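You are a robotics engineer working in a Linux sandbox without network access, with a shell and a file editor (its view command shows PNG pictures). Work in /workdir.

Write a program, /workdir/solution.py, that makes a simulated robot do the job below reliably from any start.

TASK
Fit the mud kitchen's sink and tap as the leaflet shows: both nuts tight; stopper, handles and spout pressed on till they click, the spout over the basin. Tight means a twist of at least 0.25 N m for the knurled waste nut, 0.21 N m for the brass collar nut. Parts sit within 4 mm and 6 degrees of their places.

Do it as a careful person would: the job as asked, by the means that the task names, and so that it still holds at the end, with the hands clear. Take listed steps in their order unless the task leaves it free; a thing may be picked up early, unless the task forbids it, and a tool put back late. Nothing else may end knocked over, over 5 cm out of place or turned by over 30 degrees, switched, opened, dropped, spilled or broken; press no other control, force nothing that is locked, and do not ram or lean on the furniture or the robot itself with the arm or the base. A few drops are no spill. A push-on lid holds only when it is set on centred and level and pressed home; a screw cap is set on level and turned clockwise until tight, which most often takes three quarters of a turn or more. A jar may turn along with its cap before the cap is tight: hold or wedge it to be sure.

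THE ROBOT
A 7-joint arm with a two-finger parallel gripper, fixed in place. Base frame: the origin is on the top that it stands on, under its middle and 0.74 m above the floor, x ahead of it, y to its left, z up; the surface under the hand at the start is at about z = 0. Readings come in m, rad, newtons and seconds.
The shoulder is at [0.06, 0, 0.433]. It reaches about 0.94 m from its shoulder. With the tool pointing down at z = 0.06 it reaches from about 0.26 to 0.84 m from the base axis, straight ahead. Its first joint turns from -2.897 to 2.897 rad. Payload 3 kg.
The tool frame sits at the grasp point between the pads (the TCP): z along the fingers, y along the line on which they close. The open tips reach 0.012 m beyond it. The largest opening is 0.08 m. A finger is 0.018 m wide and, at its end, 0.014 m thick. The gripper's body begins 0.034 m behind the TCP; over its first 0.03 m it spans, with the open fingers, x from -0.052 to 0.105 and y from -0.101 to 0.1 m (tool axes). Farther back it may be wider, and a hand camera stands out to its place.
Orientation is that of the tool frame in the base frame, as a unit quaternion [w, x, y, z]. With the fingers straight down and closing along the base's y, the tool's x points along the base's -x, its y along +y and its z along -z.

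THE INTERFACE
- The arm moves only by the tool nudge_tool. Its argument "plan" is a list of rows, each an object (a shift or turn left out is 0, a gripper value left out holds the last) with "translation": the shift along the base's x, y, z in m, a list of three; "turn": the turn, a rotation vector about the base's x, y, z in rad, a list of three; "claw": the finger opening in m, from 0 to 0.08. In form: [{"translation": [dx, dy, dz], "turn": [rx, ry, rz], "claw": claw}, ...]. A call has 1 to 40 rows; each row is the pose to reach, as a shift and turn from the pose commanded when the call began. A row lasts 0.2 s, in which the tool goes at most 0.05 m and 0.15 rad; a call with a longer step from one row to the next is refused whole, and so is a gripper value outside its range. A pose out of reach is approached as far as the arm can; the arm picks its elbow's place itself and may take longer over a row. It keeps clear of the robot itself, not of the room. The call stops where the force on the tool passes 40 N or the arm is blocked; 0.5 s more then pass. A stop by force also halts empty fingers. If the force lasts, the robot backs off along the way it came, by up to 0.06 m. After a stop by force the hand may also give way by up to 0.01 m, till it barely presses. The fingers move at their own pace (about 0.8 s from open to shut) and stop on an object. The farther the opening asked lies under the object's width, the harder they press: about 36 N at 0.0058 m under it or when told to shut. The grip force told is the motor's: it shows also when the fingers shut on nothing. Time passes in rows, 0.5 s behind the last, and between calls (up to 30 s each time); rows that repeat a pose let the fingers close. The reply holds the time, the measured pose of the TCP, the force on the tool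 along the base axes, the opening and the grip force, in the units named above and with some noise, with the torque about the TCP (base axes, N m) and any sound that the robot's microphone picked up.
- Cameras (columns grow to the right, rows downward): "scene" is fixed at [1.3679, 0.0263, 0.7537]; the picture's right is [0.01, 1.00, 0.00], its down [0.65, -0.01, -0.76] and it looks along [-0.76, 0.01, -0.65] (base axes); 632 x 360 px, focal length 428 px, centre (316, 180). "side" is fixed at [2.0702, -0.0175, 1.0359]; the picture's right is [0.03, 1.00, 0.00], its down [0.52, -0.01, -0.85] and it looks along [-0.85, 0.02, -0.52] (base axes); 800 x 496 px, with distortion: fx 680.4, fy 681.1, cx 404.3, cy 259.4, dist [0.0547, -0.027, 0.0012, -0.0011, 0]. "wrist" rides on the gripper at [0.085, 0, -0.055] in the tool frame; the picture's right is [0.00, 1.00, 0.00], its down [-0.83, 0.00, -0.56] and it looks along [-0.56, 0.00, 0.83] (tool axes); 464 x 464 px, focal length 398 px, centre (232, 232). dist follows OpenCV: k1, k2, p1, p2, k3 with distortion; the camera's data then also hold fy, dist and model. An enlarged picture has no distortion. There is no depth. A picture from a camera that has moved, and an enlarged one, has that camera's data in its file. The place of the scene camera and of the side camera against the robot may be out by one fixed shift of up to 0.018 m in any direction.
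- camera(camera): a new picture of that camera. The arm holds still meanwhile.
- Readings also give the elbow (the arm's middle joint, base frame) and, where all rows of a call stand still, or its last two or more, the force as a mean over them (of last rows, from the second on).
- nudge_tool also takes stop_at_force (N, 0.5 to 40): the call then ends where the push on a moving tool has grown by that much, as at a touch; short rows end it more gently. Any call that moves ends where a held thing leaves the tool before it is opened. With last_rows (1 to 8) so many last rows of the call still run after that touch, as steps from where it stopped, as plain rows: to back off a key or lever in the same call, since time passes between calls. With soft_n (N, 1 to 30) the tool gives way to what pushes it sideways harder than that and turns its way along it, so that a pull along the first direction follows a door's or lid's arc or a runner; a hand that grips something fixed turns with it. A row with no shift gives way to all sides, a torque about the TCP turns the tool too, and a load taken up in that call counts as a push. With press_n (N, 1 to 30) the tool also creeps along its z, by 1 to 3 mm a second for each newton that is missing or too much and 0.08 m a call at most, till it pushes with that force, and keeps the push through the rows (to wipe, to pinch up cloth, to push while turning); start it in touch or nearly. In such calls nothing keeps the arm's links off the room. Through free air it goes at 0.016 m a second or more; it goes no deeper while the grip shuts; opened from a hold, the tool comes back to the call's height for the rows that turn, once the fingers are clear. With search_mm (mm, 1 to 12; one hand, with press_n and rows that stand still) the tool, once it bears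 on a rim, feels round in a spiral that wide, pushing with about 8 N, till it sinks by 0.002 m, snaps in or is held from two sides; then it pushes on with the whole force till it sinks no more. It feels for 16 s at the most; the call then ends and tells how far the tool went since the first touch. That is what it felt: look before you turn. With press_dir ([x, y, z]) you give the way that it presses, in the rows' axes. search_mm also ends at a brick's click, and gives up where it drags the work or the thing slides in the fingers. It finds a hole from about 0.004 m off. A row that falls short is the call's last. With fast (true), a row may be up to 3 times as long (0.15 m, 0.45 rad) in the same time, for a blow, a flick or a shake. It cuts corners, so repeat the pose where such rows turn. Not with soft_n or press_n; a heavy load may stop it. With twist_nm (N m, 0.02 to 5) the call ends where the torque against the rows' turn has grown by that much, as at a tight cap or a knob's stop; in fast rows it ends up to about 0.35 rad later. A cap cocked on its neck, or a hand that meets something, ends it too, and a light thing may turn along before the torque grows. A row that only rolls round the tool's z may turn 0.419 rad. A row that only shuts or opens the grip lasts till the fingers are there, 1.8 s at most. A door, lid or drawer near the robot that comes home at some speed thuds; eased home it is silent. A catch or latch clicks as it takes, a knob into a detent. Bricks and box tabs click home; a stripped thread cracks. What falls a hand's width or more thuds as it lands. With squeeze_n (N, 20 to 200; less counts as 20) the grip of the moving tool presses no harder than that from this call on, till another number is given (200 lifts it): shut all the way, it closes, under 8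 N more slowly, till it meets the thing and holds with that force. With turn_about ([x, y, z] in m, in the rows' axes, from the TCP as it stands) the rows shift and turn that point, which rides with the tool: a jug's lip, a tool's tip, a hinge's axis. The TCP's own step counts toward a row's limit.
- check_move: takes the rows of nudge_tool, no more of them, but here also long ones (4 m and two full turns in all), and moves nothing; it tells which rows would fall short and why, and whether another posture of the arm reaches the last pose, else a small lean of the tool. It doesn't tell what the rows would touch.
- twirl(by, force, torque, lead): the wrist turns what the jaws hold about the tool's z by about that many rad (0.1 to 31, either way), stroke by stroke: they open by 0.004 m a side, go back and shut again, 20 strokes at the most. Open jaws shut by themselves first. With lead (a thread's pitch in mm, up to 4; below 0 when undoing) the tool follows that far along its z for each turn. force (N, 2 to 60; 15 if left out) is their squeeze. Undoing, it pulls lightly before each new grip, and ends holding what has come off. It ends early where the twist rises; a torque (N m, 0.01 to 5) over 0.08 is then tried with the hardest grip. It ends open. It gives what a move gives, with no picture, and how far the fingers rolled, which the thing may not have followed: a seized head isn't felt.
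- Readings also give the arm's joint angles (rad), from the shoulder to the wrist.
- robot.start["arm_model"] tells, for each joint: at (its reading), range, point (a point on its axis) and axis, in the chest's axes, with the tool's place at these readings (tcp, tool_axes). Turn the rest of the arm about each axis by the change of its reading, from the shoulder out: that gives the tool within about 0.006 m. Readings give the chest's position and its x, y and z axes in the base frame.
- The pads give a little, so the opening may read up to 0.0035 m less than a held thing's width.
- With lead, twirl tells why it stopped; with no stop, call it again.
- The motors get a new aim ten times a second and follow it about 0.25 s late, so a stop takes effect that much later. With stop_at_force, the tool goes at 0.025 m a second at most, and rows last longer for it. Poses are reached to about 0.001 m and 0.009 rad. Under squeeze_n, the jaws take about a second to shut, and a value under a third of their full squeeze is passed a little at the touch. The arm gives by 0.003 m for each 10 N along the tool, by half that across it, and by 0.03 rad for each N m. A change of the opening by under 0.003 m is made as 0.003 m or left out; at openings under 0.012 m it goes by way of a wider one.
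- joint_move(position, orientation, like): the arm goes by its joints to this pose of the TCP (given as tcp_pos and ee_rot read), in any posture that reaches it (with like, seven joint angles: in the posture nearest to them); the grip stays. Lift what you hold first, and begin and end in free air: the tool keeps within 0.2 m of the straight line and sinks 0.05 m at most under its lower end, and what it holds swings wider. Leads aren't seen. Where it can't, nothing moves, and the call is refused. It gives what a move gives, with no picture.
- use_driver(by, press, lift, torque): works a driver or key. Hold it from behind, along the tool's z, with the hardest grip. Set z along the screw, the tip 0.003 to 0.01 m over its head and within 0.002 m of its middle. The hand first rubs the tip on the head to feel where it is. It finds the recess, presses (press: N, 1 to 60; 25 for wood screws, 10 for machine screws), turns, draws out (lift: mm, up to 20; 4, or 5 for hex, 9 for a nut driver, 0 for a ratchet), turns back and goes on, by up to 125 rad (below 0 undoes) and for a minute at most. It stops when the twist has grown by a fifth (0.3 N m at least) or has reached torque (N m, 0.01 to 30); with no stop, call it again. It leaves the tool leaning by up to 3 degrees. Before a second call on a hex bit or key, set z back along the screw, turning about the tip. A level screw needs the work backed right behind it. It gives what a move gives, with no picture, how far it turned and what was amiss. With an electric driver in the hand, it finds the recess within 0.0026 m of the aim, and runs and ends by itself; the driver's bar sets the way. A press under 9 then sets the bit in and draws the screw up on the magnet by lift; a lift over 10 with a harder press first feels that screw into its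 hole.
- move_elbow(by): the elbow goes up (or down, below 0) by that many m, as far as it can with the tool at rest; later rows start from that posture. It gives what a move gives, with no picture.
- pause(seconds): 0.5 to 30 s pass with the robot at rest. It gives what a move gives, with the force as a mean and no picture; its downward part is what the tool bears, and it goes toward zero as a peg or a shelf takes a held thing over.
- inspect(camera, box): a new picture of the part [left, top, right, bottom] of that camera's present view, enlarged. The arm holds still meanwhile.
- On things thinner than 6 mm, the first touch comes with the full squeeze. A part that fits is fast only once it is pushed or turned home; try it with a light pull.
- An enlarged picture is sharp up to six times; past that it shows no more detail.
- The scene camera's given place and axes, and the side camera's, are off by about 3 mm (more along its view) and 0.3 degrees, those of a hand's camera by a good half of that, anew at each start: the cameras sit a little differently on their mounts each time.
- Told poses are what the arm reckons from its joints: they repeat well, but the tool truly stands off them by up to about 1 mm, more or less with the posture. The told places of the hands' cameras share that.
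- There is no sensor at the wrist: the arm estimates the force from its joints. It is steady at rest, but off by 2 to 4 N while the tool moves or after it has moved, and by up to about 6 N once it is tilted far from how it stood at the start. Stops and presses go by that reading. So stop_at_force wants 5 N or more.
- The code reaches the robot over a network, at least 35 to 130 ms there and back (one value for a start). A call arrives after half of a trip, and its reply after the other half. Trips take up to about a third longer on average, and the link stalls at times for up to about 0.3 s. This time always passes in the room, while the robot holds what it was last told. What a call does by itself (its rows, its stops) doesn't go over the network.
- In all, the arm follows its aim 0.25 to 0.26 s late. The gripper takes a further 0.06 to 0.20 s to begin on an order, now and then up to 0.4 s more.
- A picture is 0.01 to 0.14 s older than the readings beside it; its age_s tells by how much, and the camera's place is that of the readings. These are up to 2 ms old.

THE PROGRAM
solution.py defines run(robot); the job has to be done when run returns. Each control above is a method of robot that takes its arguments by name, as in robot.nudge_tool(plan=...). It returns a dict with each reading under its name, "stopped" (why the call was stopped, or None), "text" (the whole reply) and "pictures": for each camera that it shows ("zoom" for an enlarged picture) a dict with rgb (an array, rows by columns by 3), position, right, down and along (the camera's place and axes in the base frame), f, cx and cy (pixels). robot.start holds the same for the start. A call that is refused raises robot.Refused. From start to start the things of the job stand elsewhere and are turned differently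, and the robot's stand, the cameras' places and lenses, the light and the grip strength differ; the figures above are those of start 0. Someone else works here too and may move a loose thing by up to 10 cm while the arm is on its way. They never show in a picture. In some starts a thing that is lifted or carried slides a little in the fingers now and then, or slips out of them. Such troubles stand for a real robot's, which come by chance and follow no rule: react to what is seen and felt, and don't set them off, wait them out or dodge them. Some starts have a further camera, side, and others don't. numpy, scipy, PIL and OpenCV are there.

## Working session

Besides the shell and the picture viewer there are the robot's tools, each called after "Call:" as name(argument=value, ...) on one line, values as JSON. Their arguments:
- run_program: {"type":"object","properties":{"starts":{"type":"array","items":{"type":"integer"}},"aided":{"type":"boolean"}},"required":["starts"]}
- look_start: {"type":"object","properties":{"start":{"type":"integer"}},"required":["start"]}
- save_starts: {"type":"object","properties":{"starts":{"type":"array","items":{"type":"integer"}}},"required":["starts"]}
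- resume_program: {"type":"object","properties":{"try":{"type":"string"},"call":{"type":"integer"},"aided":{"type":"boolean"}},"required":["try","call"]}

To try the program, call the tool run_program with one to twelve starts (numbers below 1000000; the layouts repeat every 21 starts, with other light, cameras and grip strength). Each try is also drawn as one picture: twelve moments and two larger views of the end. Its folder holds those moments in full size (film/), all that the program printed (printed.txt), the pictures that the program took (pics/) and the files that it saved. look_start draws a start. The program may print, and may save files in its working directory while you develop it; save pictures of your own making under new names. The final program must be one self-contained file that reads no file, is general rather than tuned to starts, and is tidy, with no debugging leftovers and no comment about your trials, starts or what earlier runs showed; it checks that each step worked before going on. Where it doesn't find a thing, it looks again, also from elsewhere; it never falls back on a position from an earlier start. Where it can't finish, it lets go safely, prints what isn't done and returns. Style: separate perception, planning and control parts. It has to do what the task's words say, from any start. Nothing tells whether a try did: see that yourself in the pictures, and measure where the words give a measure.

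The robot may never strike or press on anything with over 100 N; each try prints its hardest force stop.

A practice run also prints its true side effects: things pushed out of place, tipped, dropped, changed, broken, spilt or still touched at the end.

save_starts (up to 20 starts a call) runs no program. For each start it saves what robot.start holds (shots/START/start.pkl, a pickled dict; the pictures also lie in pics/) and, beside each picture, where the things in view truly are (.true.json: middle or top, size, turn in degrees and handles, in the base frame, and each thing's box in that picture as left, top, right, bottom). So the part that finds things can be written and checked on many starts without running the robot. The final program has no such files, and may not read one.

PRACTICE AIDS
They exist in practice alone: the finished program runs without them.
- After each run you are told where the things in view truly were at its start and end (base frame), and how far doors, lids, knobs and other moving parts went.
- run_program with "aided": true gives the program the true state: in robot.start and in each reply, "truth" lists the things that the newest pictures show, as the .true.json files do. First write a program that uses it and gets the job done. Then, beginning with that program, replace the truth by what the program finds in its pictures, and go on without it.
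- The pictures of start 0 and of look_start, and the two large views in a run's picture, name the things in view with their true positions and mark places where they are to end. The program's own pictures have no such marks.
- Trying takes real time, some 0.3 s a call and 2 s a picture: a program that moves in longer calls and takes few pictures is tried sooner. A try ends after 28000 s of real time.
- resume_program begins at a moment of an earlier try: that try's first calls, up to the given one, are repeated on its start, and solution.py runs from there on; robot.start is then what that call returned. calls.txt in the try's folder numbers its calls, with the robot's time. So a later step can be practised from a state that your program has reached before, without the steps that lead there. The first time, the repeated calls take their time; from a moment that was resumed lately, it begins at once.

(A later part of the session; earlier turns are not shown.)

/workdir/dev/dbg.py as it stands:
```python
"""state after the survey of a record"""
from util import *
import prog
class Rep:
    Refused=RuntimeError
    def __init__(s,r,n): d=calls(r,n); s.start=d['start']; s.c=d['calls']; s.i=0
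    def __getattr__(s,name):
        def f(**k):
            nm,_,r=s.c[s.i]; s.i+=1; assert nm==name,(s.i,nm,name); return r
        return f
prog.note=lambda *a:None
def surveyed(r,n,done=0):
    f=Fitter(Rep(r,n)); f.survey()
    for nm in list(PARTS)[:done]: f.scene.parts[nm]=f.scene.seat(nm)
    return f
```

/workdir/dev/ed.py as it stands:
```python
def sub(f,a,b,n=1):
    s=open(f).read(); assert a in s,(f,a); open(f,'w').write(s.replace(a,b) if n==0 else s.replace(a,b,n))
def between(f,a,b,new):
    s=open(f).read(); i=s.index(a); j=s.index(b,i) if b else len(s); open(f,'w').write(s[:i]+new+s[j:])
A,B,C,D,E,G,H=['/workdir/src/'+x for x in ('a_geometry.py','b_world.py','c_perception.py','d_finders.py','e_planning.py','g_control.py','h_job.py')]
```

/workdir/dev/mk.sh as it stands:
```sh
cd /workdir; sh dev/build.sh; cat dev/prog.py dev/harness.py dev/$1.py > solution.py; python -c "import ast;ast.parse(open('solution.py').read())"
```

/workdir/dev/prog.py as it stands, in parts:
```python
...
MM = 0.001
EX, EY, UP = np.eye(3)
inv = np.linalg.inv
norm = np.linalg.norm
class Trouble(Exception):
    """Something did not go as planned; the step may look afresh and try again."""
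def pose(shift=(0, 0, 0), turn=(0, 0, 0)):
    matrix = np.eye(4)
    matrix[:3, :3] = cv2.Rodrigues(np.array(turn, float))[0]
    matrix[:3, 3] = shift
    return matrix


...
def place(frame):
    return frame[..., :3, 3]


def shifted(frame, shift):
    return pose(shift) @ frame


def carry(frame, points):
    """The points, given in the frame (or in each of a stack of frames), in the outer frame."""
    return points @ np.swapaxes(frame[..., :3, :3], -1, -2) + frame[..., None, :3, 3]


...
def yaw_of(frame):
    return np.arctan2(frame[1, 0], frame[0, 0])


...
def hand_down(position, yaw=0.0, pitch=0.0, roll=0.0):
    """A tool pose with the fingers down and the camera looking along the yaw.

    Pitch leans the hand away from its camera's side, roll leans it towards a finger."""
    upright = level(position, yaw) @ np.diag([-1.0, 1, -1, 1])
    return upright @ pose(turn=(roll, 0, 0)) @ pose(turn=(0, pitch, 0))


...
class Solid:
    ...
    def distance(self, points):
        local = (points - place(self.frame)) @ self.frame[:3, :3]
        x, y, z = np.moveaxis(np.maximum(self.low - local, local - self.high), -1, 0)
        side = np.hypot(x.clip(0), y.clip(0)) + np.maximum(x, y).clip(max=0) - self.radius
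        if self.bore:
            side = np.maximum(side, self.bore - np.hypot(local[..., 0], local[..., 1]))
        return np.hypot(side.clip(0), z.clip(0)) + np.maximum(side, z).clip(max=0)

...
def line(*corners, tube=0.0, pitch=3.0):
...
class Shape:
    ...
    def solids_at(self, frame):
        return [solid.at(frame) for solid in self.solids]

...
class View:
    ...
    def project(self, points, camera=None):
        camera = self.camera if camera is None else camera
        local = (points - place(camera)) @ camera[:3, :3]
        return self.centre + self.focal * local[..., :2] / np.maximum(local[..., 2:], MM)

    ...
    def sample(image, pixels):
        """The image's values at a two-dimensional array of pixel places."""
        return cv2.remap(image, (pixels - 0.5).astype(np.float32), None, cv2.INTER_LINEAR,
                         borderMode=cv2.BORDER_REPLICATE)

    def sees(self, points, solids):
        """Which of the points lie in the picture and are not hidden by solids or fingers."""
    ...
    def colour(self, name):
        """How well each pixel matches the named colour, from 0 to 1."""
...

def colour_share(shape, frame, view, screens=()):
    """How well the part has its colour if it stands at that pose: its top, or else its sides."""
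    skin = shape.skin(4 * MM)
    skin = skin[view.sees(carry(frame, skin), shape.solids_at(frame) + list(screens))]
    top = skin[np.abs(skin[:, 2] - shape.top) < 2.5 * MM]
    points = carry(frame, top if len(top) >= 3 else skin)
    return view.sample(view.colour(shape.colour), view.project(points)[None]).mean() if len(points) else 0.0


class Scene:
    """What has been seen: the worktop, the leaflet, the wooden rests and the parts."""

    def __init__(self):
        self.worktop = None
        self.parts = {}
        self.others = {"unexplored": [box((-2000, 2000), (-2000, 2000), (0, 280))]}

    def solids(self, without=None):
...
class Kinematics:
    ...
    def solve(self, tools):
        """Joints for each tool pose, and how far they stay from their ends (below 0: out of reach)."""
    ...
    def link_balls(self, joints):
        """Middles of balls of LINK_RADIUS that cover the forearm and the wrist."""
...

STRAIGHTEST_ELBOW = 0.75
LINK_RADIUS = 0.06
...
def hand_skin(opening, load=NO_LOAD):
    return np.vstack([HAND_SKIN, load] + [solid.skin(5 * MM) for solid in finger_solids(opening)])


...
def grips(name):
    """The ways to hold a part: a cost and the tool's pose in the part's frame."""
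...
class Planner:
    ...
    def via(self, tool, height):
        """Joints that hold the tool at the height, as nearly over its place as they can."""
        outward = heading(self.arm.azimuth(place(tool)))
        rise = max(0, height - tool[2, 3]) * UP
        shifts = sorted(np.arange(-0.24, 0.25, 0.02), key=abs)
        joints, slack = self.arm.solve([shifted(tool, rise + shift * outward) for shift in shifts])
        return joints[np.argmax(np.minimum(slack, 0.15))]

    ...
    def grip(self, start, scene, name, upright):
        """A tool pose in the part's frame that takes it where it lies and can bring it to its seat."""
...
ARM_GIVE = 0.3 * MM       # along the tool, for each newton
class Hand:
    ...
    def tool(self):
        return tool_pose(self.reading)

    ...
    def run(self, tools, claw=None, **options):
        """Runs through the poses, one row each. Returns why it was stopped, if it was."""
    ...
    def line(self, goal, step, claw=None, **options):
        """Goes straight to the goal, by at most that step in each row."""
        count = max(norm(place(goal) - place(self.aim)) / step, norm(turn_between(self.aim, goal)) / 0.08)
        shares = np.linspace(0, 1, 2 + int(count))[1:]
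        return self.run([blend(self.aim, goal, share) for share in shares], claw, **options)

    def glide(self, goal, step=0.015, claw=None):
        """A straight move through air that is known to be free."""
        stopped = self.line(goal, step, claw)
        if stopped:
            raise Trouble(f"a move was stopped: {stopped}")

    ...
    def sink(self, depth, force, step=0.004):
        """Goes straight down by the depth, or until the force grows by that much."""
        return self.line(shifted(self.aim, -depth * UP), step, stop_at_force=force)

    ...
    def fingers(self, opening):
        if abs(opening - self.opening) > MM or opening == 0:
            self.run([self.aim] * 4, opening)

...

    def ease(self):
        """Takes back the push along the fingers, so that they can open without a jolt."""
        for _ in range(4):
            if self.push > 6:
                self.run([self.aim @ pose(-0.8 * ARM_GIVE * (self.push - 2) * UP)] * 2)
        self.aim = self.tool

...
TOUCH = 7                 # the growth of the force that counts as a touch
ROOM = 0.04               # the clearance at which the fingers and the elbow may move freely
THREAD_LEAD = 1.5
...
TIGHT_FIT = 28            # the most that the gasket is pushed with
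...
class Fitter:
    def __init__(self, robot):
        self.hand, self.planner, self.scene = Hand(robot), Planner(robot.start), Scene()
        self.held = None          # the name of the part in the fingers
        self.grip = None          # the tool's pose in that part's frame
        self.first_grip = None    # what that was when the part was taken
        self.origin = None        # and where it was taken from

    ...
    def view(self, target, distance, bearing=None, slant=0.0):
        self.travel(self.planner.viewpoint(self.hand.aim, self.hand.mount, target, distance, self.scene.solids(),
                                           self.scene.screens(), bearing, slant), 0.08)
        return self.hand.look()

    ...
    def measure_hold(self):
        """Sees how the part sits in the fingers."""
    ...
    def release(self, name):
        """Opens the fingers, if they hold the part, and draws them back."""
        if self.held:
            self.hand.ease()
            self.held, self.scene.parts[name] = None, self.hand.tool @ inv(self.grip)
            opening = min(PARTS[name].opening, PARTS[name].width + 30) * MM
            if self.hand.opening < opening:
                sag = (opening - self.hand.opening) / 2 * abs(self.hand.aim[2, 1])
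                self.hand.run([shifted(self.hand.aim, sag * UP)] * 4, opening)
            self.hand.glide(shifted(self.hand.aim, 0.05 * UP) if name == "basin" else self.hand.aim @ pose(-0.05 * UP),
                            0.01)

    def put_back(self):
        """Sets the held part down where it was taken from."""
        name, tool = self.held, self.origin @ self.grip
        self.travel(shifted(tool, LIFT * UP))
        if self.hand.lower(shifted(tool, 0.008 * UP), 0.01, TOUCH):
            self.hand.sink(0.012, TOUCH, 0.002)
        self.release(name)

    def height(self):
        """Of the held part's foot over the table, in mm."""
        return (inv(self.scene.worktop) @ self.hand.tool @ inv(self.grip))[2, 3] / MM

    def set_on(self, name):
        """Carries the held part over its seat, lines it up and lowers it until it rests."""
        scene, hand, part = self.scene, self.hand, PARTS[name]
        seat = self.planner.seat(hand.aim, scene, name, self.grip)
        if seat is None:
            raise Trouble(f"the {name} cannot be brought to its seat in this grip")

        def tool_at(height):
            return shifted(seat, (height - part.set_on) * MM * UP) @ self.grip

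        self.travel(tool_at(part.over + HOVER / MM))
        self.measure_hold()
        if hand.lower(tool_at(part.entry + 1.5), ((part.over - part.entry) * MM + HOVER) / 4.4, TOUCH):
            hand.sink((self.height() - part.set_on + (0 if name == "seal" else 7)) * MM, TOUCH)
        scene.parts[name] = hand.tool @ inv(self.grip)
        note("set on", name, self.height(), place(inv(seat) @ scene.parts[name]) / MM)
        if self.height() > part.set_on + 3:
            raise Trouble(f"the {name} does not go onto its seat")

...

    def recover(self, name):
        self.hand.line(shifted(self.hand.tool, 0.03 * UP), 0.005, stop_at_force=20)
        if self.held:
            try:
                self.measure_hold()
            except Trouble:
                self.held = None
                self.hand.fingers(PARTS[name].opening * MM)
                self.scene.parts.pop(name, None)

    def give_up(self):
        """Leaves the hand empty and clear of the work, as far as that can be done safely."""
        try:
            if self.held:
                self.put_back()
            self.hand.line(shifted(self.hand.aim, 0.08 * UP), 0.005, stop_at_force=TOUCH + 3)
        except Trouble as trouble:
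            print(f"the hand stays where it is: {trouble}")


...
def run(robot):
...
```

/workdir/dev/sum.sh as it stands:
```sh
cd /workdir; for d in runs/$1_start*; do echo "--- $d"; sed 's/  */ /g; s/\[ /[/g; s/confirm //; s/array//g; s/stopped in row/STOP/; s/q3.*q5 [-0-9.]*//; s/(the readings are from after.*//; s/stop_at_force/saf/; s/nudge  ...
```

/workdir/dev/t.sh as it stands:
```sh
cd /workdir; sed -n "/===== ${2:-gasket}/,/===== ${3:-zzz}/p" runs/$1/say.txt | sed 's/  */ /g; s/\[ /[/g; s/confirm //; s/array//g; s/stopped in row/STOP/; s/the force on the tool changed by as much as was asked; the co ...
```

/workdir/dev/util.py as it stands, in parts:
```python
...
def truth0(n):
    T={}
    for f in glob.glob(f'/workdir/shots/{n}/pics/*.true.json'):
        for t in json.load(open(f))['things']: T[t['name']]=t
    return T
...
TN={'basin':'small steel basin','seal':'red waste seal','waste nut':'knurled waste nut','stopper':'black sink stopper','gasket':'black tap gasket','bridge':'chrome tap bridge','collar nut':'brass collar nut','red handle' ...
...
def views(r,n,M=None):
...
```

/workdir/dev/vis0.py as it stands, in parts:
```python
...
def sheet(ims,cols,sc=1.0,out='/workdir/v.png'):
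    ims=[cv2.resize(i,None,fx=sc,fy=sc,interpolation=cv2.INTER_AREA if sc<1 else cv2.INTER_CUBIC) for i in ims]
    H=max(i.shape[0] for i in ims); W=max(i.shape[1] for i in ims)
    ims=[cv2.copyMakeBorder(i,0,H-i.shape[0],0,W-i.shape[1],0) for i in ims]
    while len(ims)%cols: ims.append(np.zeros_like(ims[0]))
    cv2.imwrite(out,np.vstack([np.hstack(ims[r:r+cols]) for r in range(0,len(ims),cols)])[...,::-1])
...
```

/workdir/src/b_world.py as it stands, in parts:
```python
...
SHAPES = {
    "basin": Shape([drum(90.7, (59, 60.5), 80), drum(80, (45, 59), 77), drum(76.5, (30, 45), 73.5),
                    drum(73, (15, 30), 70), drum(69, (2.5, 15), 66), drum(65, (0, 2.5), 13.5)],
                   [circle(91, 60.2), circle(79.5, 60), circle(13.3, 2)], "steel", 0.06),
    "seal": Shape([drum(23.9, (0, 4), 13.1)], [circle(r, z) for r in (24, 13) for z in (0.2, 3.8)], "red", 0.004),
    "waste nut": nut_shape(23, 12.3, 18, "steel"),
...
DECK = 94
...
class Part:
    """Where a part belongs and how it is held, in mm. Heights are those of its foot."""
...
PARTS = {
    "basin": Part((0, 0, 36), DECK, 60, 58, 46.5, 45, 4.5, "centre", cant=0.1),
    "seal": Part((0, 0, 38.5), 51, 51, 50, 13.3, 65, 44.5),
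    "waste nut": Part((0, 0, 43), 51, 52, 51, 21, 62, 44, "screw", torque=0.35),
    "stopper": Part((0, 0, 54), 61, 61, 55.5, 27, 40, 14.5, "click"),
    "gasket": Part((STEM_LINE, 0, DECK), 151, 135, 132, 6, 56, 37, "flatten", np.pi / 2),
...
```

```bash
cd /workdir/dev; python - <<'E'
from dbg import *
f=surveyed(40,1,3); sc=f.scene; P=f.planner; name='stopper'; fr=sc.parts[name]
print(P.arm.limits.T); print(P.arm.points)
keys=[(k,s) for k,v in sc.others.items() for s in v]+[(k,s) for k,v in sc.parts.items() if k!=name for s in SHAPES[k].solids_at(v)]
for cost,g in grips(name):
    if abs(np.arcsin(-g[2,0])+0.2)>0.01: continue
    t=fr@g; j,sl=P.arm.solve([t])
    if sl[0]<0.06: continue
    sk=carry(t,hand_skin(0.04)); lb=P.arm.link_balls(j)[0]
    print(j[0],min((round(s.distance(sk).min()*1e3),k) for k,s in keys),min((round((s.distance(lb).min()-LINK_RADIUS)*1e3),k) for k,s in keys))
print('leaflet',place(sc.others['leaflet'][0].frame),np.degrees(yaw_of(sc.others['leaflet'][0].frame)))
for r in (0.76,0.78,0.8,0.82,0.84,0.86,0.88,0.9):
    out=[]
    for lean in (0,0.2,0.4,0.6,0.8,1.0,1.2):
        best=[]
        for yaw,l in ((0,lean),(0,-lean),(np.pi,lean),(np.pi,-lean)):
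            j,sl=P.arm.solve([hand_down((0.06+r,0,0.027),yaw,l)])
            if sl[0]>-1: best.append(round(j[0,3],2))
        out.append(max(best,default=None))
    print(r,[None if o is None else float(o) for o in out])
for n in range(20):
    T=truth0(n); print(n,{k[:6]:round(float(np.hypot(T[TN[k]]['centre'][0]-0.06,T[TN[k]]['centre'][1])),2) for k in ('basin','seal','waste nut','stopper') if TN[k] in T},end='; ')
E
```

```text
[[-2.86 -1.73 -2.86  0.1  -2.86 -0.58 -3.65]
 [ 2.86  1.73  2.86  3.04  2.86  3.12  2.08]]
[[ 0.06  0.    0.43]
 [ 0.06  0.    0.43]
 [-0.    0.09  0.73]
 [ 0.04  0.03  0.76]
 [ 0.22 -0.23  0.52]
 [ 0.22 -0.23  0.52]
 [ 0.27 -0.31  0.42]]
[-1.38  1.37  0.    0.91 -0.26  0.82 -1.73] (-14, 'leaflet') (19, 'leaflet')
[-1.39  1.33  0.    0.99 -0.25  0.72 -1.99] (-15, 'leaflet') (12, 'leaflet')
[-1.4   1.31  0.    1.06 -0.22  0.64 -2.28] (-13, 'leaflet') (6, 'leaflet')
[-1.41  1.29  0.    1.1  -0.15  0.57 -2.59] (-6, 'leaflet') (0, 'leaflet')
[-1.41  1.28  0.    1.12 -0.06  0.54 -2.93] (-11, 'leaflet') (-4, 'leaflet')
[-1.42  1.28  0.    1.12  0.04  0.54 -3.28] (-14, 'leaflet') (-6, 'leaflet')
[-1.44  1.36  0.    0.93  0.26  0.79  1.78] (-10, 'leaflet') (-16, 'leaflet')
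[-1.45  1.41  0.    0.81  0.25  0.91  1.54] (-14, 'leaflet') (-16, 'leaflet')
leaflet [ 0.18 -0.46 -0.  ] 9.67616519331983
0.76 [0.93, 1.22, 1.37, 1.44, 1.43, 1.34, 1.17]
0.78 [0.47, 1.06, 1.24, 1.32, 1.32, 1.23, 1.03]
0.8 [None, 0.83, 1.09, 1.19, 1.19, 1.09, 0.83]
0.82 [None, None, 0.89, 1.03, 1.03, 0.91, None]
0.84 [None, None, None, 0.79, 0.81, 0.48, None]
0.86 [None, None, None, None, None, None, None]
0.88 [None, None, None, None, None, None, None]
0.9 [None, None, None, None, None, None, None]
0 {'basin': 0.73, 'seal': 0.57, 'waste ': 0.69, 'stoppe': 0.72}; 1 {'basin': 0.78, 'seal': 0.62, 'waste ': 0.73, 'stoppe': 0.77}; 2 {'basin': 0.8, 'seal': 0.66, 'waste ': 0.73, 'stoppe': 0.81}; 3 {'basin': 0.83, 'seal': 0.7, 'waste ': 0.66, 'stoppe': 0.84}; 4 {'basin': 0.85, 'seal': 0.68, 'waste ': 0.69, 'stoppe': 0.75}; 5 {'basin': 0.76, 'seal': 0.62, 'waste ': 0.66, 'stoppe': 0.84}; 6 {'basin': 0.77, 'seal': 0.63, 'waste ': 0.72, 'stoppe': 0.73}; 7 {'basin': 0.75, 'seal': 0.64, 'waste ': 0.67, 'stoppe': 0.73}; 8 {'basin': 0.84, 'seal': 0.69, 'waste ': 0.78, 'stoppe': 0.74}; 9 {'basin': 0.76, 'seal': 0.66, 'waste ': 0.73, 'stoppe': 0.81}; 10 {'basin': 0.84, 'seal': 0.68, 'waste ': 0.77, 'stoppe': 0.77}; 11 {'basin': 0.82, 'seal': 0.75, 'waste ': 0.75, 'stoppe': 0.82}; 12 {'basin': 0.85, 'seal': 0.63, 'waste ': 0.78, 'stoppe': 0.76}; 13 {'basin': 0.83, 'seal': 0.66, 'waste ': 0.75, 'stoppe': 0.82}; 14 {'basin': 0.85, 'seal': 0.7, 'waste ': 0.74, 'stoppe': 0.77}; 15 {'basin': 0.86, 'seal': 0.67, 'waste ': 0.76, 'stoppe': 0.73}; 16 {'basin': 0.8, 'seal': 0.65, 'waste ': 0.64, 'stoppe': 0.74}; 17 {'basin': 0.86, 'seal': 0.66, 'waste ': 0.76, 'stoppe': 0.75}; 18 {'basin': 0.76, 'seal': 0.67, 'waste ': 0.74, 'stoppe': 0.81}; 19 {'basin': 0.81, 'seal': 0.64, 'waste ': 0.72, 'stoppe':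 0.8}; 
```

```bash
cd /workdir/dev; cat > plan_all.py <<'E'
from dbg import *
import time
def truth_scene(n):
    T=truth0(n); sc=Scene(); del sc.others['unexplored']
    st=pickle.load(open(f'/workdir/shots/{n}/start.pkl','rb'))
    return T,sc,st
if __name__=='__main__':
    for n in range(20):
        T=truth0(n); print(n,[k for k in list(TN.values())+['leaflet','ribbed seal rest','tap parts board'] if k not in T],end=' ')
    print(); print(truth0(1).get('leaflet')); print(json.load(open('/workdir/shots/1/pics/000_scene.true.json')).keys())
E
python plan_all.py; grep -l "grips(" n*.py; grep -h "W \[" ../runs/040*/say.txt | cut -c1-60;  grep -h "leaflet" ../runs/040*/say.txt | cut -c1-60
```

```text
0 ['leaflet', 'ribbed seal rest'] 1 [] 2 ['leaflet', 'ribbed seal rest', 'tap parts board'] 3 ['leaflet', 'ribbed seal rest'] 4 ['ribbed seal rest', 'tap parts board'] 5 ['leaflet', 'ribbed seal rest'] 6 ['tap parts board'] 7 ['leaflet', 'ribbed seal rest'] 8 ['tap parts board'] 9 ['tap parts board'] 10 ['leaflet', 'ribbed seal rest', 'tap parts board'] 11 ['leaflet', 'ribbed seal rest'] 12 ['tap parts board'] 13 ['leaflet', 'ribbed seal rest'] 14 ['ribbed seal rest', 'tap parts board'] 15 [] 16 ['leaflet', 'ribbed seal rest', 'tap parts board'] 17 ['ribbed seal rest', 'tap parts board'] 18 ['ribbed seal rest'] 19 ['leaflet', 'ribbed seal rest'] 
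{'name': 'leaflet', 'centre': [0.081, -0.482, 0.133], 'size': [0.42, 0.193, 0.265], 'yaw': 100.0, 'tilt': 0, 'foot_top_z': [0.0, 0.265], 'box': [121, 62, 263, 225]}
dict_keys(['time_s', 'things'])
* 36 W [ 434.5 -349.3    0.8] [-0.029 -0.111  0.002] mount [
* 34 W [ 434.  -350.     1.5] [ 0.05  -0.061 -0.075] mount [
* 31 W [624.8 -10.8  -0.7] [ 0.038 -0.029 45.006] mount [ 85
* 35 W [ 432.9 -400.5    0.7] [-0.057  0.019 -0.026] mount [
* 22 leaflet 0.85 [ 176.4 -462.5   -0. ]
* 20 leaflet 0.74 [ 171.5 -435.9   -0. ]
* 16 leaflet 0.91 [ 379.1 -159.9   -0. ]
* 20 leaflet 0.83 [ 170.5 -387.9   -0. ]
```

```bash
cd /workdir/dev; python - <<'E'
from ed import *
sub(E,'STRAIGHTEST_ELBOW = 0.75','STRAIGHTEST_ELBOW = 0.54')
sub(E,'np.minimum(slack, 0.15)','np.minimum(slack, 0.3)')
between(D,'def colour_share(','class Scene','''def colour_share(shape, frame, view, screens=()):
    """How well the part has its colour if it stands at that pose: its top, or the whole of it."""
    skin = shape.skin(4 * MM)
    skin = skin[view.sees(carry(frame, skin), shape.solids_at(frame) + list(screens))]
    if not len(skin):
        return 0.0
    match = view.sample(view.colour(shape.colour), view.project(carry(frame, skin))[None])[0]
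    on_top = np.abs(skin[:, 2] - shape.top) < 2.5 * MM
    return max(match.mean(), match[on_top].mean() if on_top.sum() >= 3 else 0.0)


''')
sub(H,'''            hand.sink((self.height() - part.set_on + (0 if name == "seal" else 7)) * MM, TOUCH)
''','''            depth = (self.height() - part.set_on + (0 if name == "seal" else 7)) * MM
            if name == "basin":     # the outer finger has to stay above the deck
                depth = carry(hand.tool, hand_skin(hand.opening))[:, 2].min() - (DECK + 3) * MM
            hand.sink(depth, TOUCH)
''')
sub(B,'Part((0, 0, 36), DECK, 60, 58,','Part((0, 0, 36), DECK, 63, 59,')
sub(H,'''            self.hand.glide(shifted(self.hand.aim, 0.05 * UP) if name == "basin" else self.hand.aim @ pose(-0.05 * UP),
                            0.01)
''','''            away = UP if name == "basin" else -self.hand.aim[:3, 2]
            if self.hand.line(shifted(self.hand.aim, 0.05 * away), 0.005, stop_at_force=SNAG):
                raise Trouble(f"the fingers are caught at the {name}")
''')
sub(H,'ROOM = 0.04 ','''SNAG = 15                 # and as being caught
ROOM = 0.04 ''')
sub(G,'''    def ease(self):''','''    def yield_to_force(self):
        """Moves with whatever presses on the tool."""
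        for _ in range(4):
            force = np.array(self.reading["wrist_force"])
            if norm(force) > 10:
                self.run([shifted(self.aim, 0.4 * ARM_GIVE * force)] * 2)

    def ease(self):''')
between(H,'    def recover(self','    def give_up(','''    def recover(self, name):
        """Lifts the hand clear. A part that sits badly in the fingers is put back."""
        self.hand.yield_to_force()
        self.hand.line(shifted(self.hand.aim, 0.04 * UP), 0.005, stop_at_force=TIGHT_FIT)
        if self.held:
            try:
                self.measure_hold()
            except Trouble:
                if self.held:
                    self.put_back()

''')
sub(H,'''            self.held = None
            self.hand.fingers(PARTS[name].opening * MM)
''','''            self.held = None
            self.scene.parts[name] = self.hand.tool @ inv(self.grip)
            self.hand.fingers(PARTS[name].opening * MM)
''')
E
python - <<'E'
from ed import *
sub(H,'''            self.scene.parts[name] = self.hand.tool @ inv(self.grip)
            self.hand.fingers(PARTS[name].opening * MM)
''','''            self.scene.parts[name] = self.origin
            self.hand.fingers(PARTS[name].opening * MM)
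''')
E
sh mk.sh r1; python - <<'E'
from dbg import *
for n in (1,3):
  try:
    f=surveyed(40,n,3); g=f.planner.grip(f.hand.aim,f.scene,'stopper',False); t=f.scene.parts['stopper']@g
    print(np.arcsin(-g[2,0]),f.planner.arm.solve([t]))
  except Exception as e: print(repr(e))
E
```

```text
-0.0 (array([[-1.41,  1.44,  0.  ,  0.75, -0.  ,  0.95,  0.68]]), array([0.21]))
-0.5999999999999996 (array([[-0.51,  1.55,  0.  ,  0.78, -0.03,  0.21, -3.1 ]]), array([0.18]))
```

Call:
run_program(starts=[1,3,5,7])

```text
start 1: the program ran to its end; ended at 839 s after 403 calls; force stops 0; side effects: none; picture: runs/041_start1/film.png
truly, at the start (base frame, m): small steel basin middle [0.472, -0.658, 0.031], turned 96.0 degrees; red waste seal middle [0.276, -0.578, 0.018], turned 87.0 degrees; black tap gasket middle [0.291, -0.041, 0.023], turned 70.0 degrees; chrome tap bridge middle [0.432, -0.095, 0.01], turned 93.0 degrees; knurled waste nut middle [0.304, -0.688, 0.009], turned 89.0 degrees; black sink stopper middle [0.179, -0.765, 0.015], turned 66.0 degrees; brass collar nut middle [0.564, -0.124, 0.007], turned 97.0 degrees; red tap handle middle [0.507, -0.076, 0.013], turned 86.0 degrees; blue tap handle middle [0.469, 0.054, 0.013], turned 124.0 degrees; swan neck spout middle [0.266, 0.031, 0.069], turned -20.0 degrees; leaflet middle [0.081, -0.482, 0.133], turned 100.0 degrees; ribbed seal rest middle [0.276, -0.578, 0.008], turned 87.0 degrees; tap parts board middle [0.278, -0.015, 0.015], turned 70.0 degrees
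truly, at the end (base frame, m): small steel basin middle [0.435, -0.349, 0.067], turned 168.0 degrees; red waste seal middle [0.434, -0.351, 0.041], turned 103.0 degrees; black tap gasket middle [0.298, -0.35, 0.097], turned 90.0 degrees; chrome tap bridge middle [0.298, -0.35, 0.109], turned 90.0 degrees; knurled waste nut middle [0.434, -0.35, 0.052], turned 162.0 degrees; black sink stopper middle [0.434, -0.35, 0.069], turned 111.0 degrees; brass collar nut middle [0.298, -0.35, 0.126], turned 71.0 degrees; red tap handle middle [0.298, -0.408, 0.135], turned 0.0 degrees; blue tap handle middle [0.298, -0.292, 0.135], turned 90.0 degrees; swan neck spout middle [0.339, -0.349, 0.193], turned 91.0 degrees; leaflet middle [0.081, -0.482, 0.133], turned 100.0 degrees; ribbed seal rest middle [0.276, -0.578, 0.008], turned 87.0 degrees
the basin is fitted
the seal is fitted
the waste nut is fitted
the stopper is fitted
the gasket is fitted
the bridge is fitted
the collar nut is fitted
the red handle is fitted
the blue handle is fitted
the spout is fitted

start 3: the program ran to its end; ended at 787 s after 394 calls; force stops 0; side effects: none; picture: runs/041_start3/film.png
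truly, at the start (base frame, m): small steel basin middle [0.859, -0.238, 0.031], turned 123.0 degrees; red waste seal middle [0.679, -0.317, 0.018], turned 125.0 degrees; black tap gasket middle [0.302, 0.146, 0.023], turned 140.0 degrees; chrome tap bridge middle [0.407, 0.187, 0.01], turned 141.0 degrees; knurled waste nut middle [0.608, -0.372, 0.009], turned 102.0 degrees; black sink stopper middle [0.795, -0.41, 0.015], turned 138.0 degrees; brass collar nut middle [0.53, 0.168, 0.007], turned 125.0 degrees; red tap handle middle [0.461, 0.255, 0.013], turned 99.0 degrees; blue tap handle middle [0.399, 0.343, 0.013], turned 159.0 degrees; swan neck spout middle [0.225, 0.146, 0.069], turned 50.0 degrees; tap parts board middle [0.273, 0.143, 0.015], turned 140.0 degrees
truly, at the end (base frame, m): small steel basin middle [0.623, -0.012, 0.067], turned -177.0 degrees; red waste seal middle [0.625, -0.011, 0.041], turned 137.0 degrees; black tap gasket middle [0.53, -0.108, 0.097], turned 136.0 degrees; chrome tap bridge middle [0.415, 0.193, 0.019], turned 153.0 degrees; knurled waste nut middle [0.625, -0.011, 0.052], turned 157.0 degrees; black sink stopper middle [0.625, -0.011, 0.069], turned 161.0 degrees; brass collar nut middle [0.53, 0.168, 0.007], turned 125.0 degrees; red tap handle middle [0.461, 0.255, 0.013], turned 99.0 degrees; blue tap handle middle [0.399, 0.343, 0.013], turned 159.0 degrees; swan neck spout middle [0.225, 0.146, 0.069], turned 51.0 degrees
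the basin is fitted
the seal is fitted
the waste nut is fitted
a move was stopped: stopped in row 6: the held thing left the tool; the commanded pose is now the measured one; trying again
the stopper is fitted
the gasket is fitted
a move was stopped: stopped in row 3: the held thing left the tool; the commanded pose is now the measured one; trying again
the bridge is not to be seen; trying again
the bridge is not to be seen; trying again
the bridge is not to be seen; trying again
the bridge could not be fitted; not done: bridge, collar nut, red handle, blue handle, spout

start 5: the program ran to its end; ended at 227 s after 151 calls; force stops 0; side effects: none; picture: runs/041_start5/film.png
truly, at the start (base frame, m): small steel basin middle [0.809, -0.123, 0.031], turned 140.0 degrees; red waste seal middle [0.63, -0.234, 0.018], turned 142.0 degrees; black tap gasket middle [0.276, 0.191, 0.023], turned 137.0 degrees; chrome tap bridge middle [0.348, 0.246, 0.01], turned 128.0 degrees; knurled waste nut middle [0.611, -0.369, 0.009], turned 125.0 degrees; black sink stopper middle [0.834, -0.338, 0.015], turned 131.0 degrees; brass collar nut middle [0.51, 0.267, 0.007], turned 162.0 degrees; red tap handle middle [0.419, 0.359, 0.013], turned 107.0 degrees; blue tap handle middle [0.321, 0.379, 0.013], turned 179.0 degrees; swan neck spout middle [0.2, 0.195, 0.069], turned 47.0 degrees; tap parts board middle [0.247, 0.189, 0.015], turned 137.0 degrees
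truly, at the end (base frame, m): small steel basin middle [0.554, 0.059, 0.067], turned -170.0 degrees; red waste seal middle [0.623, -0.237, 0.018], turned 160.0 degrees; black tap gasket middle [0.276, 0.191, 0.023], turned 137.0 degrees; chrome tap bridge middle [0.348, 0.246, 0.01], turned 128.0 degrees; knurled waste nut middle [0.611, -0.369, 0.009], turned 125.0 degrees; black sink stopper middle [0.834, -0.338, 0.015], turned 131.0 degrees; brass collar nut middle [0.51, 0.267, 0.007], turned 162.0 degrees; red tap handle middle [0.419, 0.359, 0.013], turned 107.0 degrees; blue tap handle middle [0.321, 0.379, 0.013], turned 179.0 degrees; swan neck spout middle [0.2, 0.195, 0.069], turned 47.0 degrees; ribbed seal rest middle [0.63, -0.236, 0.008], turned 141.0 degrees; leaflet middle [0.305, -0.238, 0.133], turned 144.0 degrees
the basin is fitted
the seal is not seen in the fingers; trying again
the seal is not seen in the fingers; trying again
a move was stopped: stopped in row 1: the held thing left the tool; the commanded pose is now the measured one; trying again
the seal is not seen in the fingers; trying again
the seal could not be fitted; not done: seal, waste nut, stopper, gasket, bridge, collar nut, red handle, blue handle, spout

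start 7: the program ran to its end; ended at 925 s after 472 calls; force stops 1, the hardest at 40 N; side effects: none; picture: runs/041_start7/film.png
truly, at the start (base frame, m): small steel basin middle [0.793, -0.162, 0.031], turned 151.0 degrees; red waste seal middle [0.646, -0.245, 0.018], turned 130.0 degrees; black tap gasket middle [0.271, 0.175, 0.023], turned 134.0 degrees; chrome tap bridge middle [0.32, 0.258, 0.01], turned 119.0 degrees; knurled waste nut middle [0.621, -0.359, 0.009], turned 146.0 degrees; black sink stopper middle [0.672, -0.403, 0.015], turned 102.0 degrees; brass collar nut middle [0.422, 0.297, 0.007], turned 152.0 degrees; red tap handle middle [0.371, 0.336, 0.013], turned 115.0 degrees; blue tap handle middle [0.268, 0.398, 0.013], turned 157.0 degrees; swan neck spout middle [0.195, 0.183, 0.069], turned 44.0 degrees; tap parts board middle [0.242, 0.175, 0.015], turned 134.0 degrees
truly, at the end (base frame, m): small steel basin middle [0.554, 0.059, 0.067], turned -137.0 degrees; red waste seal middle [0.554, 0.06, 0.041], turned 116.0 degrees; black tap gasket middle [0.458, -0.037, 0.097], turned 135.0 degrees; chrome tap bridge middle [0.458, -0.037, 0.109], turned 135.0 degrees; knurled waste nut middle [0.554, 0.06, 0.052], turned 151.0 degrees; black sink stopper middle [0.554, 0.06, 0.069], turned -175.0 degrees; brass collar nut middle [0.458, -0.037, 0.126], turned 68.0 degrees; red tap handle middle [0.499, -0.078, 0.135], turned 45.0 degrees; blue tap handle middle [0.417, 0.004, 0.135], turned 135.0 degrees; swan neck spout middle [0.185, 0.12, 0.015], turned -156.0 degrees; tap parts board middle [0.242, 0.175, 0.015], turned 134.0 degrees
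the basin is fitted
the seal is fitted
the waste nut is fitted
a move was stopped: stopped in row 5: the held thing left the tool; the commanded pose is now the measured one; trying again
the stopper is fitted
the gasket is fitted
the bridge is fitted
the collar nut is fitted
the red handle is fitted
the blue handle is fitted
the spout does not go onto its seat; trying again
the spout does not go onto its seat; trying again
the spout does not go onto its seat; trying again
the spout does not go onto its seat; trying again
the spout could not be fitted; not done: spout
```

```bash
cd /workdir; sh dev/sum.sh 041
```

```text
--- runs/041_start1
* 305 red handle sup 0.44 col 0.93 [506.8 -74.2 0. ] d [0.1 -0.4 0. ] r [0. 0. -0.]
real time 824
--- runs/041_start3
 140 19 t376 [799.9 -316.7 173. ] F [0.0, -1.1, -1.3] w 0.0  heard: thud STOP 6: the held thing left the tool
# a move was stopped: STOP 6: the held thing left the tool
* 146 stopper sup 0.19 col 0.00 [793.4 -412.3 0. ] d [-1.8 -2.3 0. ] r [0. 0. 0.]
 297 12 t604 [421.3 195.9 131.6] F [0.0, -0.6, -0.1] w 0.0  STOP 3: the held thing left the tool
# a move was stopped: STOP 3: the held thing left the tool
* 302 bridge sup 0.25 col 0.32 [407. 177.8 0. ] d [-5.9 6.6 0. ] r [0. 0. -0.035]
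* 305 search bridge 0.30 (([422. , 197.9, 0. ]), 154)
* 309 search bridge 0.14 (([774.9, -100. , 0. ]), 113)
* 312 search bridge 0.26 (([634.4, -230.7, 0. ]), 132)
* 316 search bridge 0.28 (([424.3, 198.9, 0. ]), 153)
* 319 search bridge 0.17 (([890.8, -23.6, 0. ]), 135)
* 322 search bridge 0.08 (([849.7, -679.4, 0. ]), 29)
* 325 search bridge 0.33 (([230.5, 136.1, 0. ]), 140)
* 329 search bridge 0.25 (([411.8, 189.2, 0. ]), 145)
* 333 search bridge 0.31 (([229.6, 131.1, 0. ]), 140)
# the bridge is not to be seen; trying again
* 338 search bridge 0.13 (([641. , -225.4, 0. ]), 172)
* 341 search bridge 0.26 (([633.6, -231.5, 0. ]), 134)
* 345 search bridge 0.24 (([420.8, 202.6, 0. ]), 155)
* 348 search bridge 0.14 (([895.6, -20.7, 0. ]), 135)
* 351 search bridge 0.09 (([902.2, -651.8, 0. ]), 30)
* 355 search bridge 0.33 (([231.1, 135.4, 0. ]), 140)
* 358 search bridge 0.26 (([413.4, 189.7, 0. ]), 146)
* 362 search bridge 0.31 (([223.3, 125.3, 0. ]), 129)
# the bridge is not to be seen; trying again
* 367 search bridge 0.11 (([671.1, -202. , 0. ]), 17)
* 370 search bridge 0.25 (([633.5, -230.6, 0. ]), 133)
* 374 search bridge 0.26 (([419.8, 203.4, 0. ]), 154)
* 377 search bridge 0.17 (([888.6, -22. , 0. ]), 135)
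* 380 search bridge 0.10 (([903.4, -650.3, 0. ]), 30)
* 384 search bridge 0.32 (([230.3, 136.5, 0. ]), 140)
* 388 search bridge 0.25 (([412.7, 189.2, 0. ]), 145)
* 392 search bridge 0.29 (([231.6, 131.6, 0. ]), 139)
# the bridge is not to be seen; trying again
# the bridge could not be fitted; not done: bridge, collar nut, red handle, blue handle, spout
real time 734
--- runs/041_start5
* 71 seal sup 0.13 col 0.11 [629. -233.5 55.3] d [-0.1 0. 0. ] r [-0. 0. -0.]
# the seal is not seen in the fingers; trying again
* 74 seal sup 0.05 col 0.00 [628.4 -234. 95.2] d [0. 0. 0.] r [-0. 0. -0.]
* 95 seal sup 0.13 col 0.11 [629. -234.2 55.2] d [0.2 0. 0. ] r [0. -0. 0.]
# the seal is not seen in the fingers; trying again
* 98 seal sup 0.06 col 0.00 [629.1 -234. 94.9] d [0.2 0. 0. ] r [0. -0. 0.]
 116 6 t178 [629.5 -236.2 31.2] F [-1.5, -1.1, 0.7] w 0.0381  STOP 1: the held thing left the tool
# a move was stopped: STOP 1: the held thing left the tool
* 119 seal sup 0.10 col 0.09 [630.1 -235.7 57.3] d [-0.2 0. 0. ] r [-0. -0. -0.]
* 134 seal sup 0.43 col 0.74 [627.5 -236.5 18.4] d [-0.1 0. -0. ] r [-0. 0. 0.]
* 138 seal sup 0.11 col 0.05 [627.4 -236.7 58.8] d [0.2 -0. 0. ] r [-0. -0. -0.]
# the seal is not seen in the fingers; trying again
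* 141 seal sup 0.06 col 0.00 [628.1 -236.8 98.6] d [-0.3 -0. -0. ] r [-0. -0. -0.]
# the seal could not be fitted; not done: seal, waste nut, stopper, gasket, bridge, collar nut, red handle, blue handle, spout
real time 187
--- runs/041_start7
 70 4 t113 [646.5 -245. 28.6] F [-0.1, -0.4, -0.4] w 0.0446  STOP 4: the held thing left the tool
* 137 stopper sup 0.48 col 0.80 [673.7 -401.3 0. ] d [0.3 0.6 0. ] r [0. 0. 0.]
 139 5 t308 [673.4 -402.1 67.3] F [0.2, -1.2, 0.2] w 0.0  STOP 5: the held thing left the tool
# a move was stopped: STOP 5: the held thing left the tool
* 151 stopper sup 0.49 col 0.80 [678.3 -402. 0. ] d [0.6 0.5 0. ] r [0. 0. 0.]
* 185 gasket sup 0.45 col 0.87 [270.4 175.6 20. ] d [0.7 0.1 0. ] r [0. 0. -0.006]
 222 1 {'saf': 28} t409 [459.2 -37.3 117.1] F [0.9, -1.5, 0.1] w 0.0372  STOP 1: the force on the tool passed its limit at 40 N 
* 305 collar nut sup 0.64 col 0.44 [425.7 297.3 0. ] d [1.7 0.8 0. ] r [0. 0. 0.]
* 350 red handle sup 0.46 col 0.81 [369.8 333.8 0. ] d [-1.2 -0.6 0. ] r [0. 0. -0.006]
* 382 blue handle sup 0.46 col 0.84 [266. 397.5 0. ] d [-0.7 0.9 0. ] r [0. 0. 0.018]
* 419 spout sup 0.46 col 1.00 [448.3 -42.4 165.7] d [-11.2 0.7 -0.6] r [-0.002 -0.107 0.002]
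# the spout does not go onto its seat; trying again
* 427 spout sup 0.42 col 1.00 [472.1 -29.6 185.5] d [2.8 -0.2 7.8] r [0.005 0.071 0.003]
* 430 spout sup 0.49 col 1.00 [462.2 -32.8 163.6] d [7.2 0.2 7.2] r [-0.005 0.074 0.002]
# the spout does not go onto its seat; trying again
# the spout does not go onto its seat; trying again
# the spout does not go onto its seat; trying again
# the spout could not be fitted; not done: spout
real time 1031
```

```bash
cd /workdir; sh dev/t.sh 041_start3 stopper gasket | sed -n '5,19p';  sh dev/t.sh 041_start3 bridge | sed -n '5,14p'; echo; sh dev/t.sh 041_start5 seal | sed -n '4,11p'; sh dev/t.sh 041_start7 seal waste | sed -n '5,13p'; sh dev/t.sh 041_start7 stopper | sed -n '5,11p';  sh dev/t.sh 041_start7 spout | head -36
```

```text
 132 3 t366 [775. -399.6 63.6] F [-0.2, -0.8, 0.4] w 0.0399 
 133 8 {'saf': 10} t368 [795.3 -410.3 31.1] F [1.1, -0.6, 0.6] w 0.0399 
* 135 stopper sup 0.59 col 0.91 [795.2 -410.1 0. ] d [-0.3 -0.1 0. ] r [0. 0. 0.]
 136 4 t371 [795.2 -410.1 30.7] F [1.1, -0.7, 0.3] w 0.0141 
 137 5 t372 [795.2 -410. 70. ] F [0.2, -2.3, -1.8] w 0.0141 
* 139 stopper sup 0.63 col 0.90 [795. -409.7 39.7] d [0. 0.1 -0.5] r [0. -0.017 -0. ]
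 140 19 t376 [799.9 -316.7 173. ] F [0.0, -1.1, -1.3] w 0.0  heard: thud STOP 6: the held thing left the tool; the commanded pose is now the
# a move was stopped: STOP 6: the held thing left the tool; the commanded pose is now the measured one; trying again
 141 9 {'saf': 28} t379 [799.4 -315.9 212.8] F [1.1, 0.2, -0.7] w 0.0 
 142 4 t381 [799.5 -315.9 212.8] F [1.2, 0.1, -0.6] w 0.0399 
 143 4 t382 [775.4 -380.6 102.1] F [0.3, 0.9, -1.2] w 0.0399 
 144 2 t384 [766.5 -393.2 79.9] F [1.1, -0.6, 0.9] w 0.0399 
* 146 stopper sup 0.19 col 0.00 [793.4 -412.3 0. ] d [-1.8 -2.3 0. ] r [0. 0. 0.]
 147 1 t386 [769.1 -392.9 93.6] F [0.8, -0.6, -1.5] w 0.0399 
 148 9 t388 [767.2 -383.8 325.5] F [0.6, -0.8, 0.3] w 0.0802 
 290 8 {'saf': 10} t596 [406.9 186.9 22.4] F [-1.2, -1.4, 0.4] w 0.06 
* 292 bridge sup 0.87 col 0.91 [406.5 186.6 0. ] d [0.2 0.2 0. ] r [0. 0. 0.001]
 293 4 t599 [406.9 186.7 22.5] F [-0.1, -1.0, 0.3] w 0.0376 
 294 6 t601 [407.1 186.4 63.1] F [-0.2, -1.1, -2.5] w 0.0376 
* 296 bridge sup 0.90 col 0.98 [406.8 186.4 40.2] d [0. -0.1 0.2] r [-0.002 -0.001 0.001]
 297 12 t604 [421.3 195.9 131.6] F [0.0, -0.6, -0.1] w 0.0  STOP 3: the held thing left the tool; the commanded pose is now the measured one
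# a move was stopped: STOP 3: the held thing left the tool; the commanded pose is now the measured one; trying again
 298 9 {'saf': 28} t606 [421. 195.9 172.1] F [-0.9, -0.7, -0.8] w 0.0 
 299 4 t608 [421.1 195.9 172. ] F [-0.9, -0.7, -0.8] w 0.0604 
 300 3 t610 [406.6 187. 82.7] F [-0.7, -1.7, -1.2] w 0.0604 

 64 3 t111 [628.8 -234.4 68.4] F [-0.4, -0.7, 0.9] w 0.0649 
 65 9 {'saf': 10} t113 [629.4 -235. 28.3] F [1.5, -0.9, 0.9] w 0.0649 
* 67 seal sup 0.75 col 0.82 [629.3 -233.8 15.4] d [-0.5 1. 0. ] r [0. 0. 0.]
 68 4 t116 [629.5 -234.9 28.3] F [1.4, -0.8, 0.3] w 0.0449 
 69 6 t118 [629. -234.6 68.4] F [-0.1, -2.2, -0.7] w 0.0449 
* 71 seal sup 0.13 col 0.11 [629. -233.5 55.3] d [-0.1 0. 0. ] r [-0. 0. -0.]
# the seal is not seen in the fingers; trying again
 72 9 {'saf': 28} t122 [628.7 -235.1 108.4] F [-0.8, -2.2, -2.9] w 0.0449 
 67 9 {'saf': 10} t111 [646.7 -245.2 28.9] F [-0.1, -0.4, -0.7] w 0.065 
* 69 seal sup 0.61 col 0.74 [646.5 -244.6 15.4] d [0. 0.5 0. ] r [0. 0. 0.]
 70 4 t113 [646.5 -245. 28.6] F [-0.1, -0.4, -0.4] w 0.0446  STOP 4: the held thing left the tool; the commanded pose is now the measured on
 71 5 t115 [646.4 -245.5 68.4] F [0.7, 0.1, -1.5] w 0.0446 
* 73 seal sup 0.64 col 0.79 [646.6 -245.3 55.2] d [-0.1 0.1 -0. ] r [-0. 0. -0.]
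 74 19 t121 [554.9 60.1 124.7] F [0.6, -1.4, -1.3] w 0.0446 
 75 3 t122 [554.9 59.8 77.1] F [-0.5, 0.6, -1.3] w 0.0446 
* 77 seal sup 0.65 col 0.79 [554.9 60.3 64.2] d [-0.1 0.1 -0. ] r [-0. 0. -0.]
 78 1 {'saf': 7} t124 [554.8 60. 74.3] F [0.4, 0.5, -0.7] w 0.0446 
 135 8 {'saf': 10} t303 [673.1 -402. 26.6] F [0.3, -0.8, 0.7] w 0.0398 
* 137 stopper sup 0.48 col 0.80 [673.7 -401.3 0. ] d [0.3 0.6 0. ] r [0. 0. 0.]
 138 4 t306 [673.2 -402. 26.7] F [0.3, -0.9, 0.7] w 0.0142 
 139 5 t308 [673.4 -402.1 67.3] F [0.2, -1.2, 0.2] w 0.0  STOP 5: the held thing left the tool; the commanded pose is now the measured one
# a move was stopped: STOP 5: the held thing left the tool; the commanded pose is now the measured one; trying again
 140 9 {'saf': 28} t310 [673.4 -402. 107.1] F [0.3, -0.3, -1.1] w 0.0 
 141 4 t312 [673.4 -402. 107.1] F [0.3, -0.4, -1.1] w 0.0401 
===== spout
 405 11 t842 [233.1 207. 158.2] F [-1.5, -1.0, 1.2] w 0.0499 
* 407 spout sup 0.69 col 0.99 [166. 215.3 10.4] d [-0.6 0.5 -0. ] r [0.001 -0. -0.021]
 408 3 t845 [222.4 197.6 144.7] F [-1.5, 0.4, 3.1] w 0.0499 
 409 9 {'saf': 10} t847 [201.3 177.9 116.7] F [-1.1, 1.0, 1.3] w 0.0499 
* 411 spout sup 0.56 col 0.98 [166.3 215.4 10.4] d [0.2 0.3 0. ] r [0. -0. -0.008]
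 412 4 t850 [200.8 178.1 116.5] F [-1.3, 1.2, 1.2] w 0.0149 
 413 6 t852 [200.5 178.6 156.9] F [-1.4, 1.0, 1.0] w 0.0149 
* 415 spout sup 0.76 col 1.00 [163.6 213.7 49.7] d [-0.1 1.9 3.1] r [-0.003 0.02 -0.014]
 416 27 t861 [499.6 -1.4 299.5] F [-0.6, -0.6, -1.0] w 0.0146 
 417 2 t862 [491.3 -1.5 272.3] F [-0.4, -0.6, -0.6] w 0.0146 
* 419 spout sup 0.46 col 1.00 [448.3 -42.4 165.7] d [-11.2 0.7 -0.6] r [-0.002 -0.107 0.002]
 420 2 {'saf': 7} t864 [490.9 0.6 269. ] F [-1.0, -0.3, -1.7] w 0.0146 
 421 1 {'saf': 7} t865 [491.1 1.3 264.9] F [-1.0, 0.2, -0.7] w 0.0146 
 422 1 {'saf': 7} t866 [491.2 2.1 261.7] F [-1.4, -0.8, -1.4] w 0.0146 
 423 1 {'saf': 7} t867 [491.2 1.9 261.6] F [-1.1, -1.0, -1.0] w 0.0146 
 424 7 {'saf': 7} t868 [491.7 2.1 261.2] F [-0.8, -0.9, -0.1] w 0.0146  STOP 2: 
* 424 set on spout 152.9834 [-0.231 -0.089 16.983]
# the spout does not go onto its seat; trying again
 425 8 {'saf': 28} t870 [491.6 1.9 301.6] F [-2.2, -0.6, -1.1] w 0.0146 
* 427 spout sup 0.42 col 1.00 [472.1 -29.6 185.5] d [2.8 -0.2 7.8] r [0.005 0.071 0.003]
 428 4 t873 [491.4 2.4 274.1] F [-0.2, 0.0, -0.2] w 0.0146 
* 430 spout sup 0.49 col 1.00 [462.2 -32.8 163.6] d [7.2 0.2 7.2] r [-0.005 0.074 0.002]
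 431 2 {'saf': 7} t875 [490.2 -0.2 271.3] F [-1.5, 0.3, -0.6] w 0.0146 
 432 1 {'saf': 7} t876 [489.9 -1.4 267.3] F [-0.5, -0.1, -0.6] w 0.0146 
 433 1 {'saf': 7} t876 [489.7 -2.3 263.7] F [-1.3, 0.1, 0.6] w 0.0146 
 434 1 {'saf': 7} t877 [488.9 -1.7 261.2] F [0.0, -0.4, -0.7] w 0.0146 
 435 1 {'saf': 7} t878 [489.6 -2. 259.6] F [-0.5, -0.7, 0.2] w 0.0146 
 436 6 {'saf': 7} t879 [489.6 -1.4 254.9] F [0.3, -0.5, -0.1] w 0.0146  STOP 4: 
* 436 set on spout 146.8262 [0.966 0.081 10.826]
# the spout does not go onto its seat; trying again
 437 8 {'saf': 28} t881 [488.6 -1.6 294.4] F [-2.0, -0.6, -1.3] w 0.0146 
* 439 spout sup 0.52 col 1.00 [445.8 -42.6 187.5] d [-6.7 -0.3 2.6] r [-0.008 -0.052 0.009]
 440 3 t884 [492.3 1.1 275. ] F [-1.0, -1.7, -0.3] w 0.0146 
* 442 spout sup 0.50 col 1.00 [458.8 -38.6 165.3] d [-7.1 0.7 2.5] r [-0.011 -0.045 0.01 ]
 443 1 {'saf': 7} t886 [492.7 2.3 271.9] F [-1.0, -1.4, -0.9] w 0.0146 
```

```bash
cd /workdir/dev; python - <<'E'
from util import *
a={v.n:v for v in views(41,3)}; b={v.n:v for v in views(41,5)}; c={v.n:v for v in views(41,7)}
print(sorted(k for k in c if k>400)); print(sorted(k for k in b if k<80))
ks=sorted(k for k in c if 405<k<431)
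sheet([a[302].rgb,a[305].rgb,b[67].rgb,b[71].rgb]+[c[k].rgb for k in ks[-5:-1]],4,0.85)
E
```

```text
[404, 407, 411, 415, 419, 427, 430, 439, 442, 451, 454, 463]
[3, 7, 10, 13, 17, 21, 24, 27, 31, 35, 39, 43, 47, 60, 63, 67, 71, 74]
```

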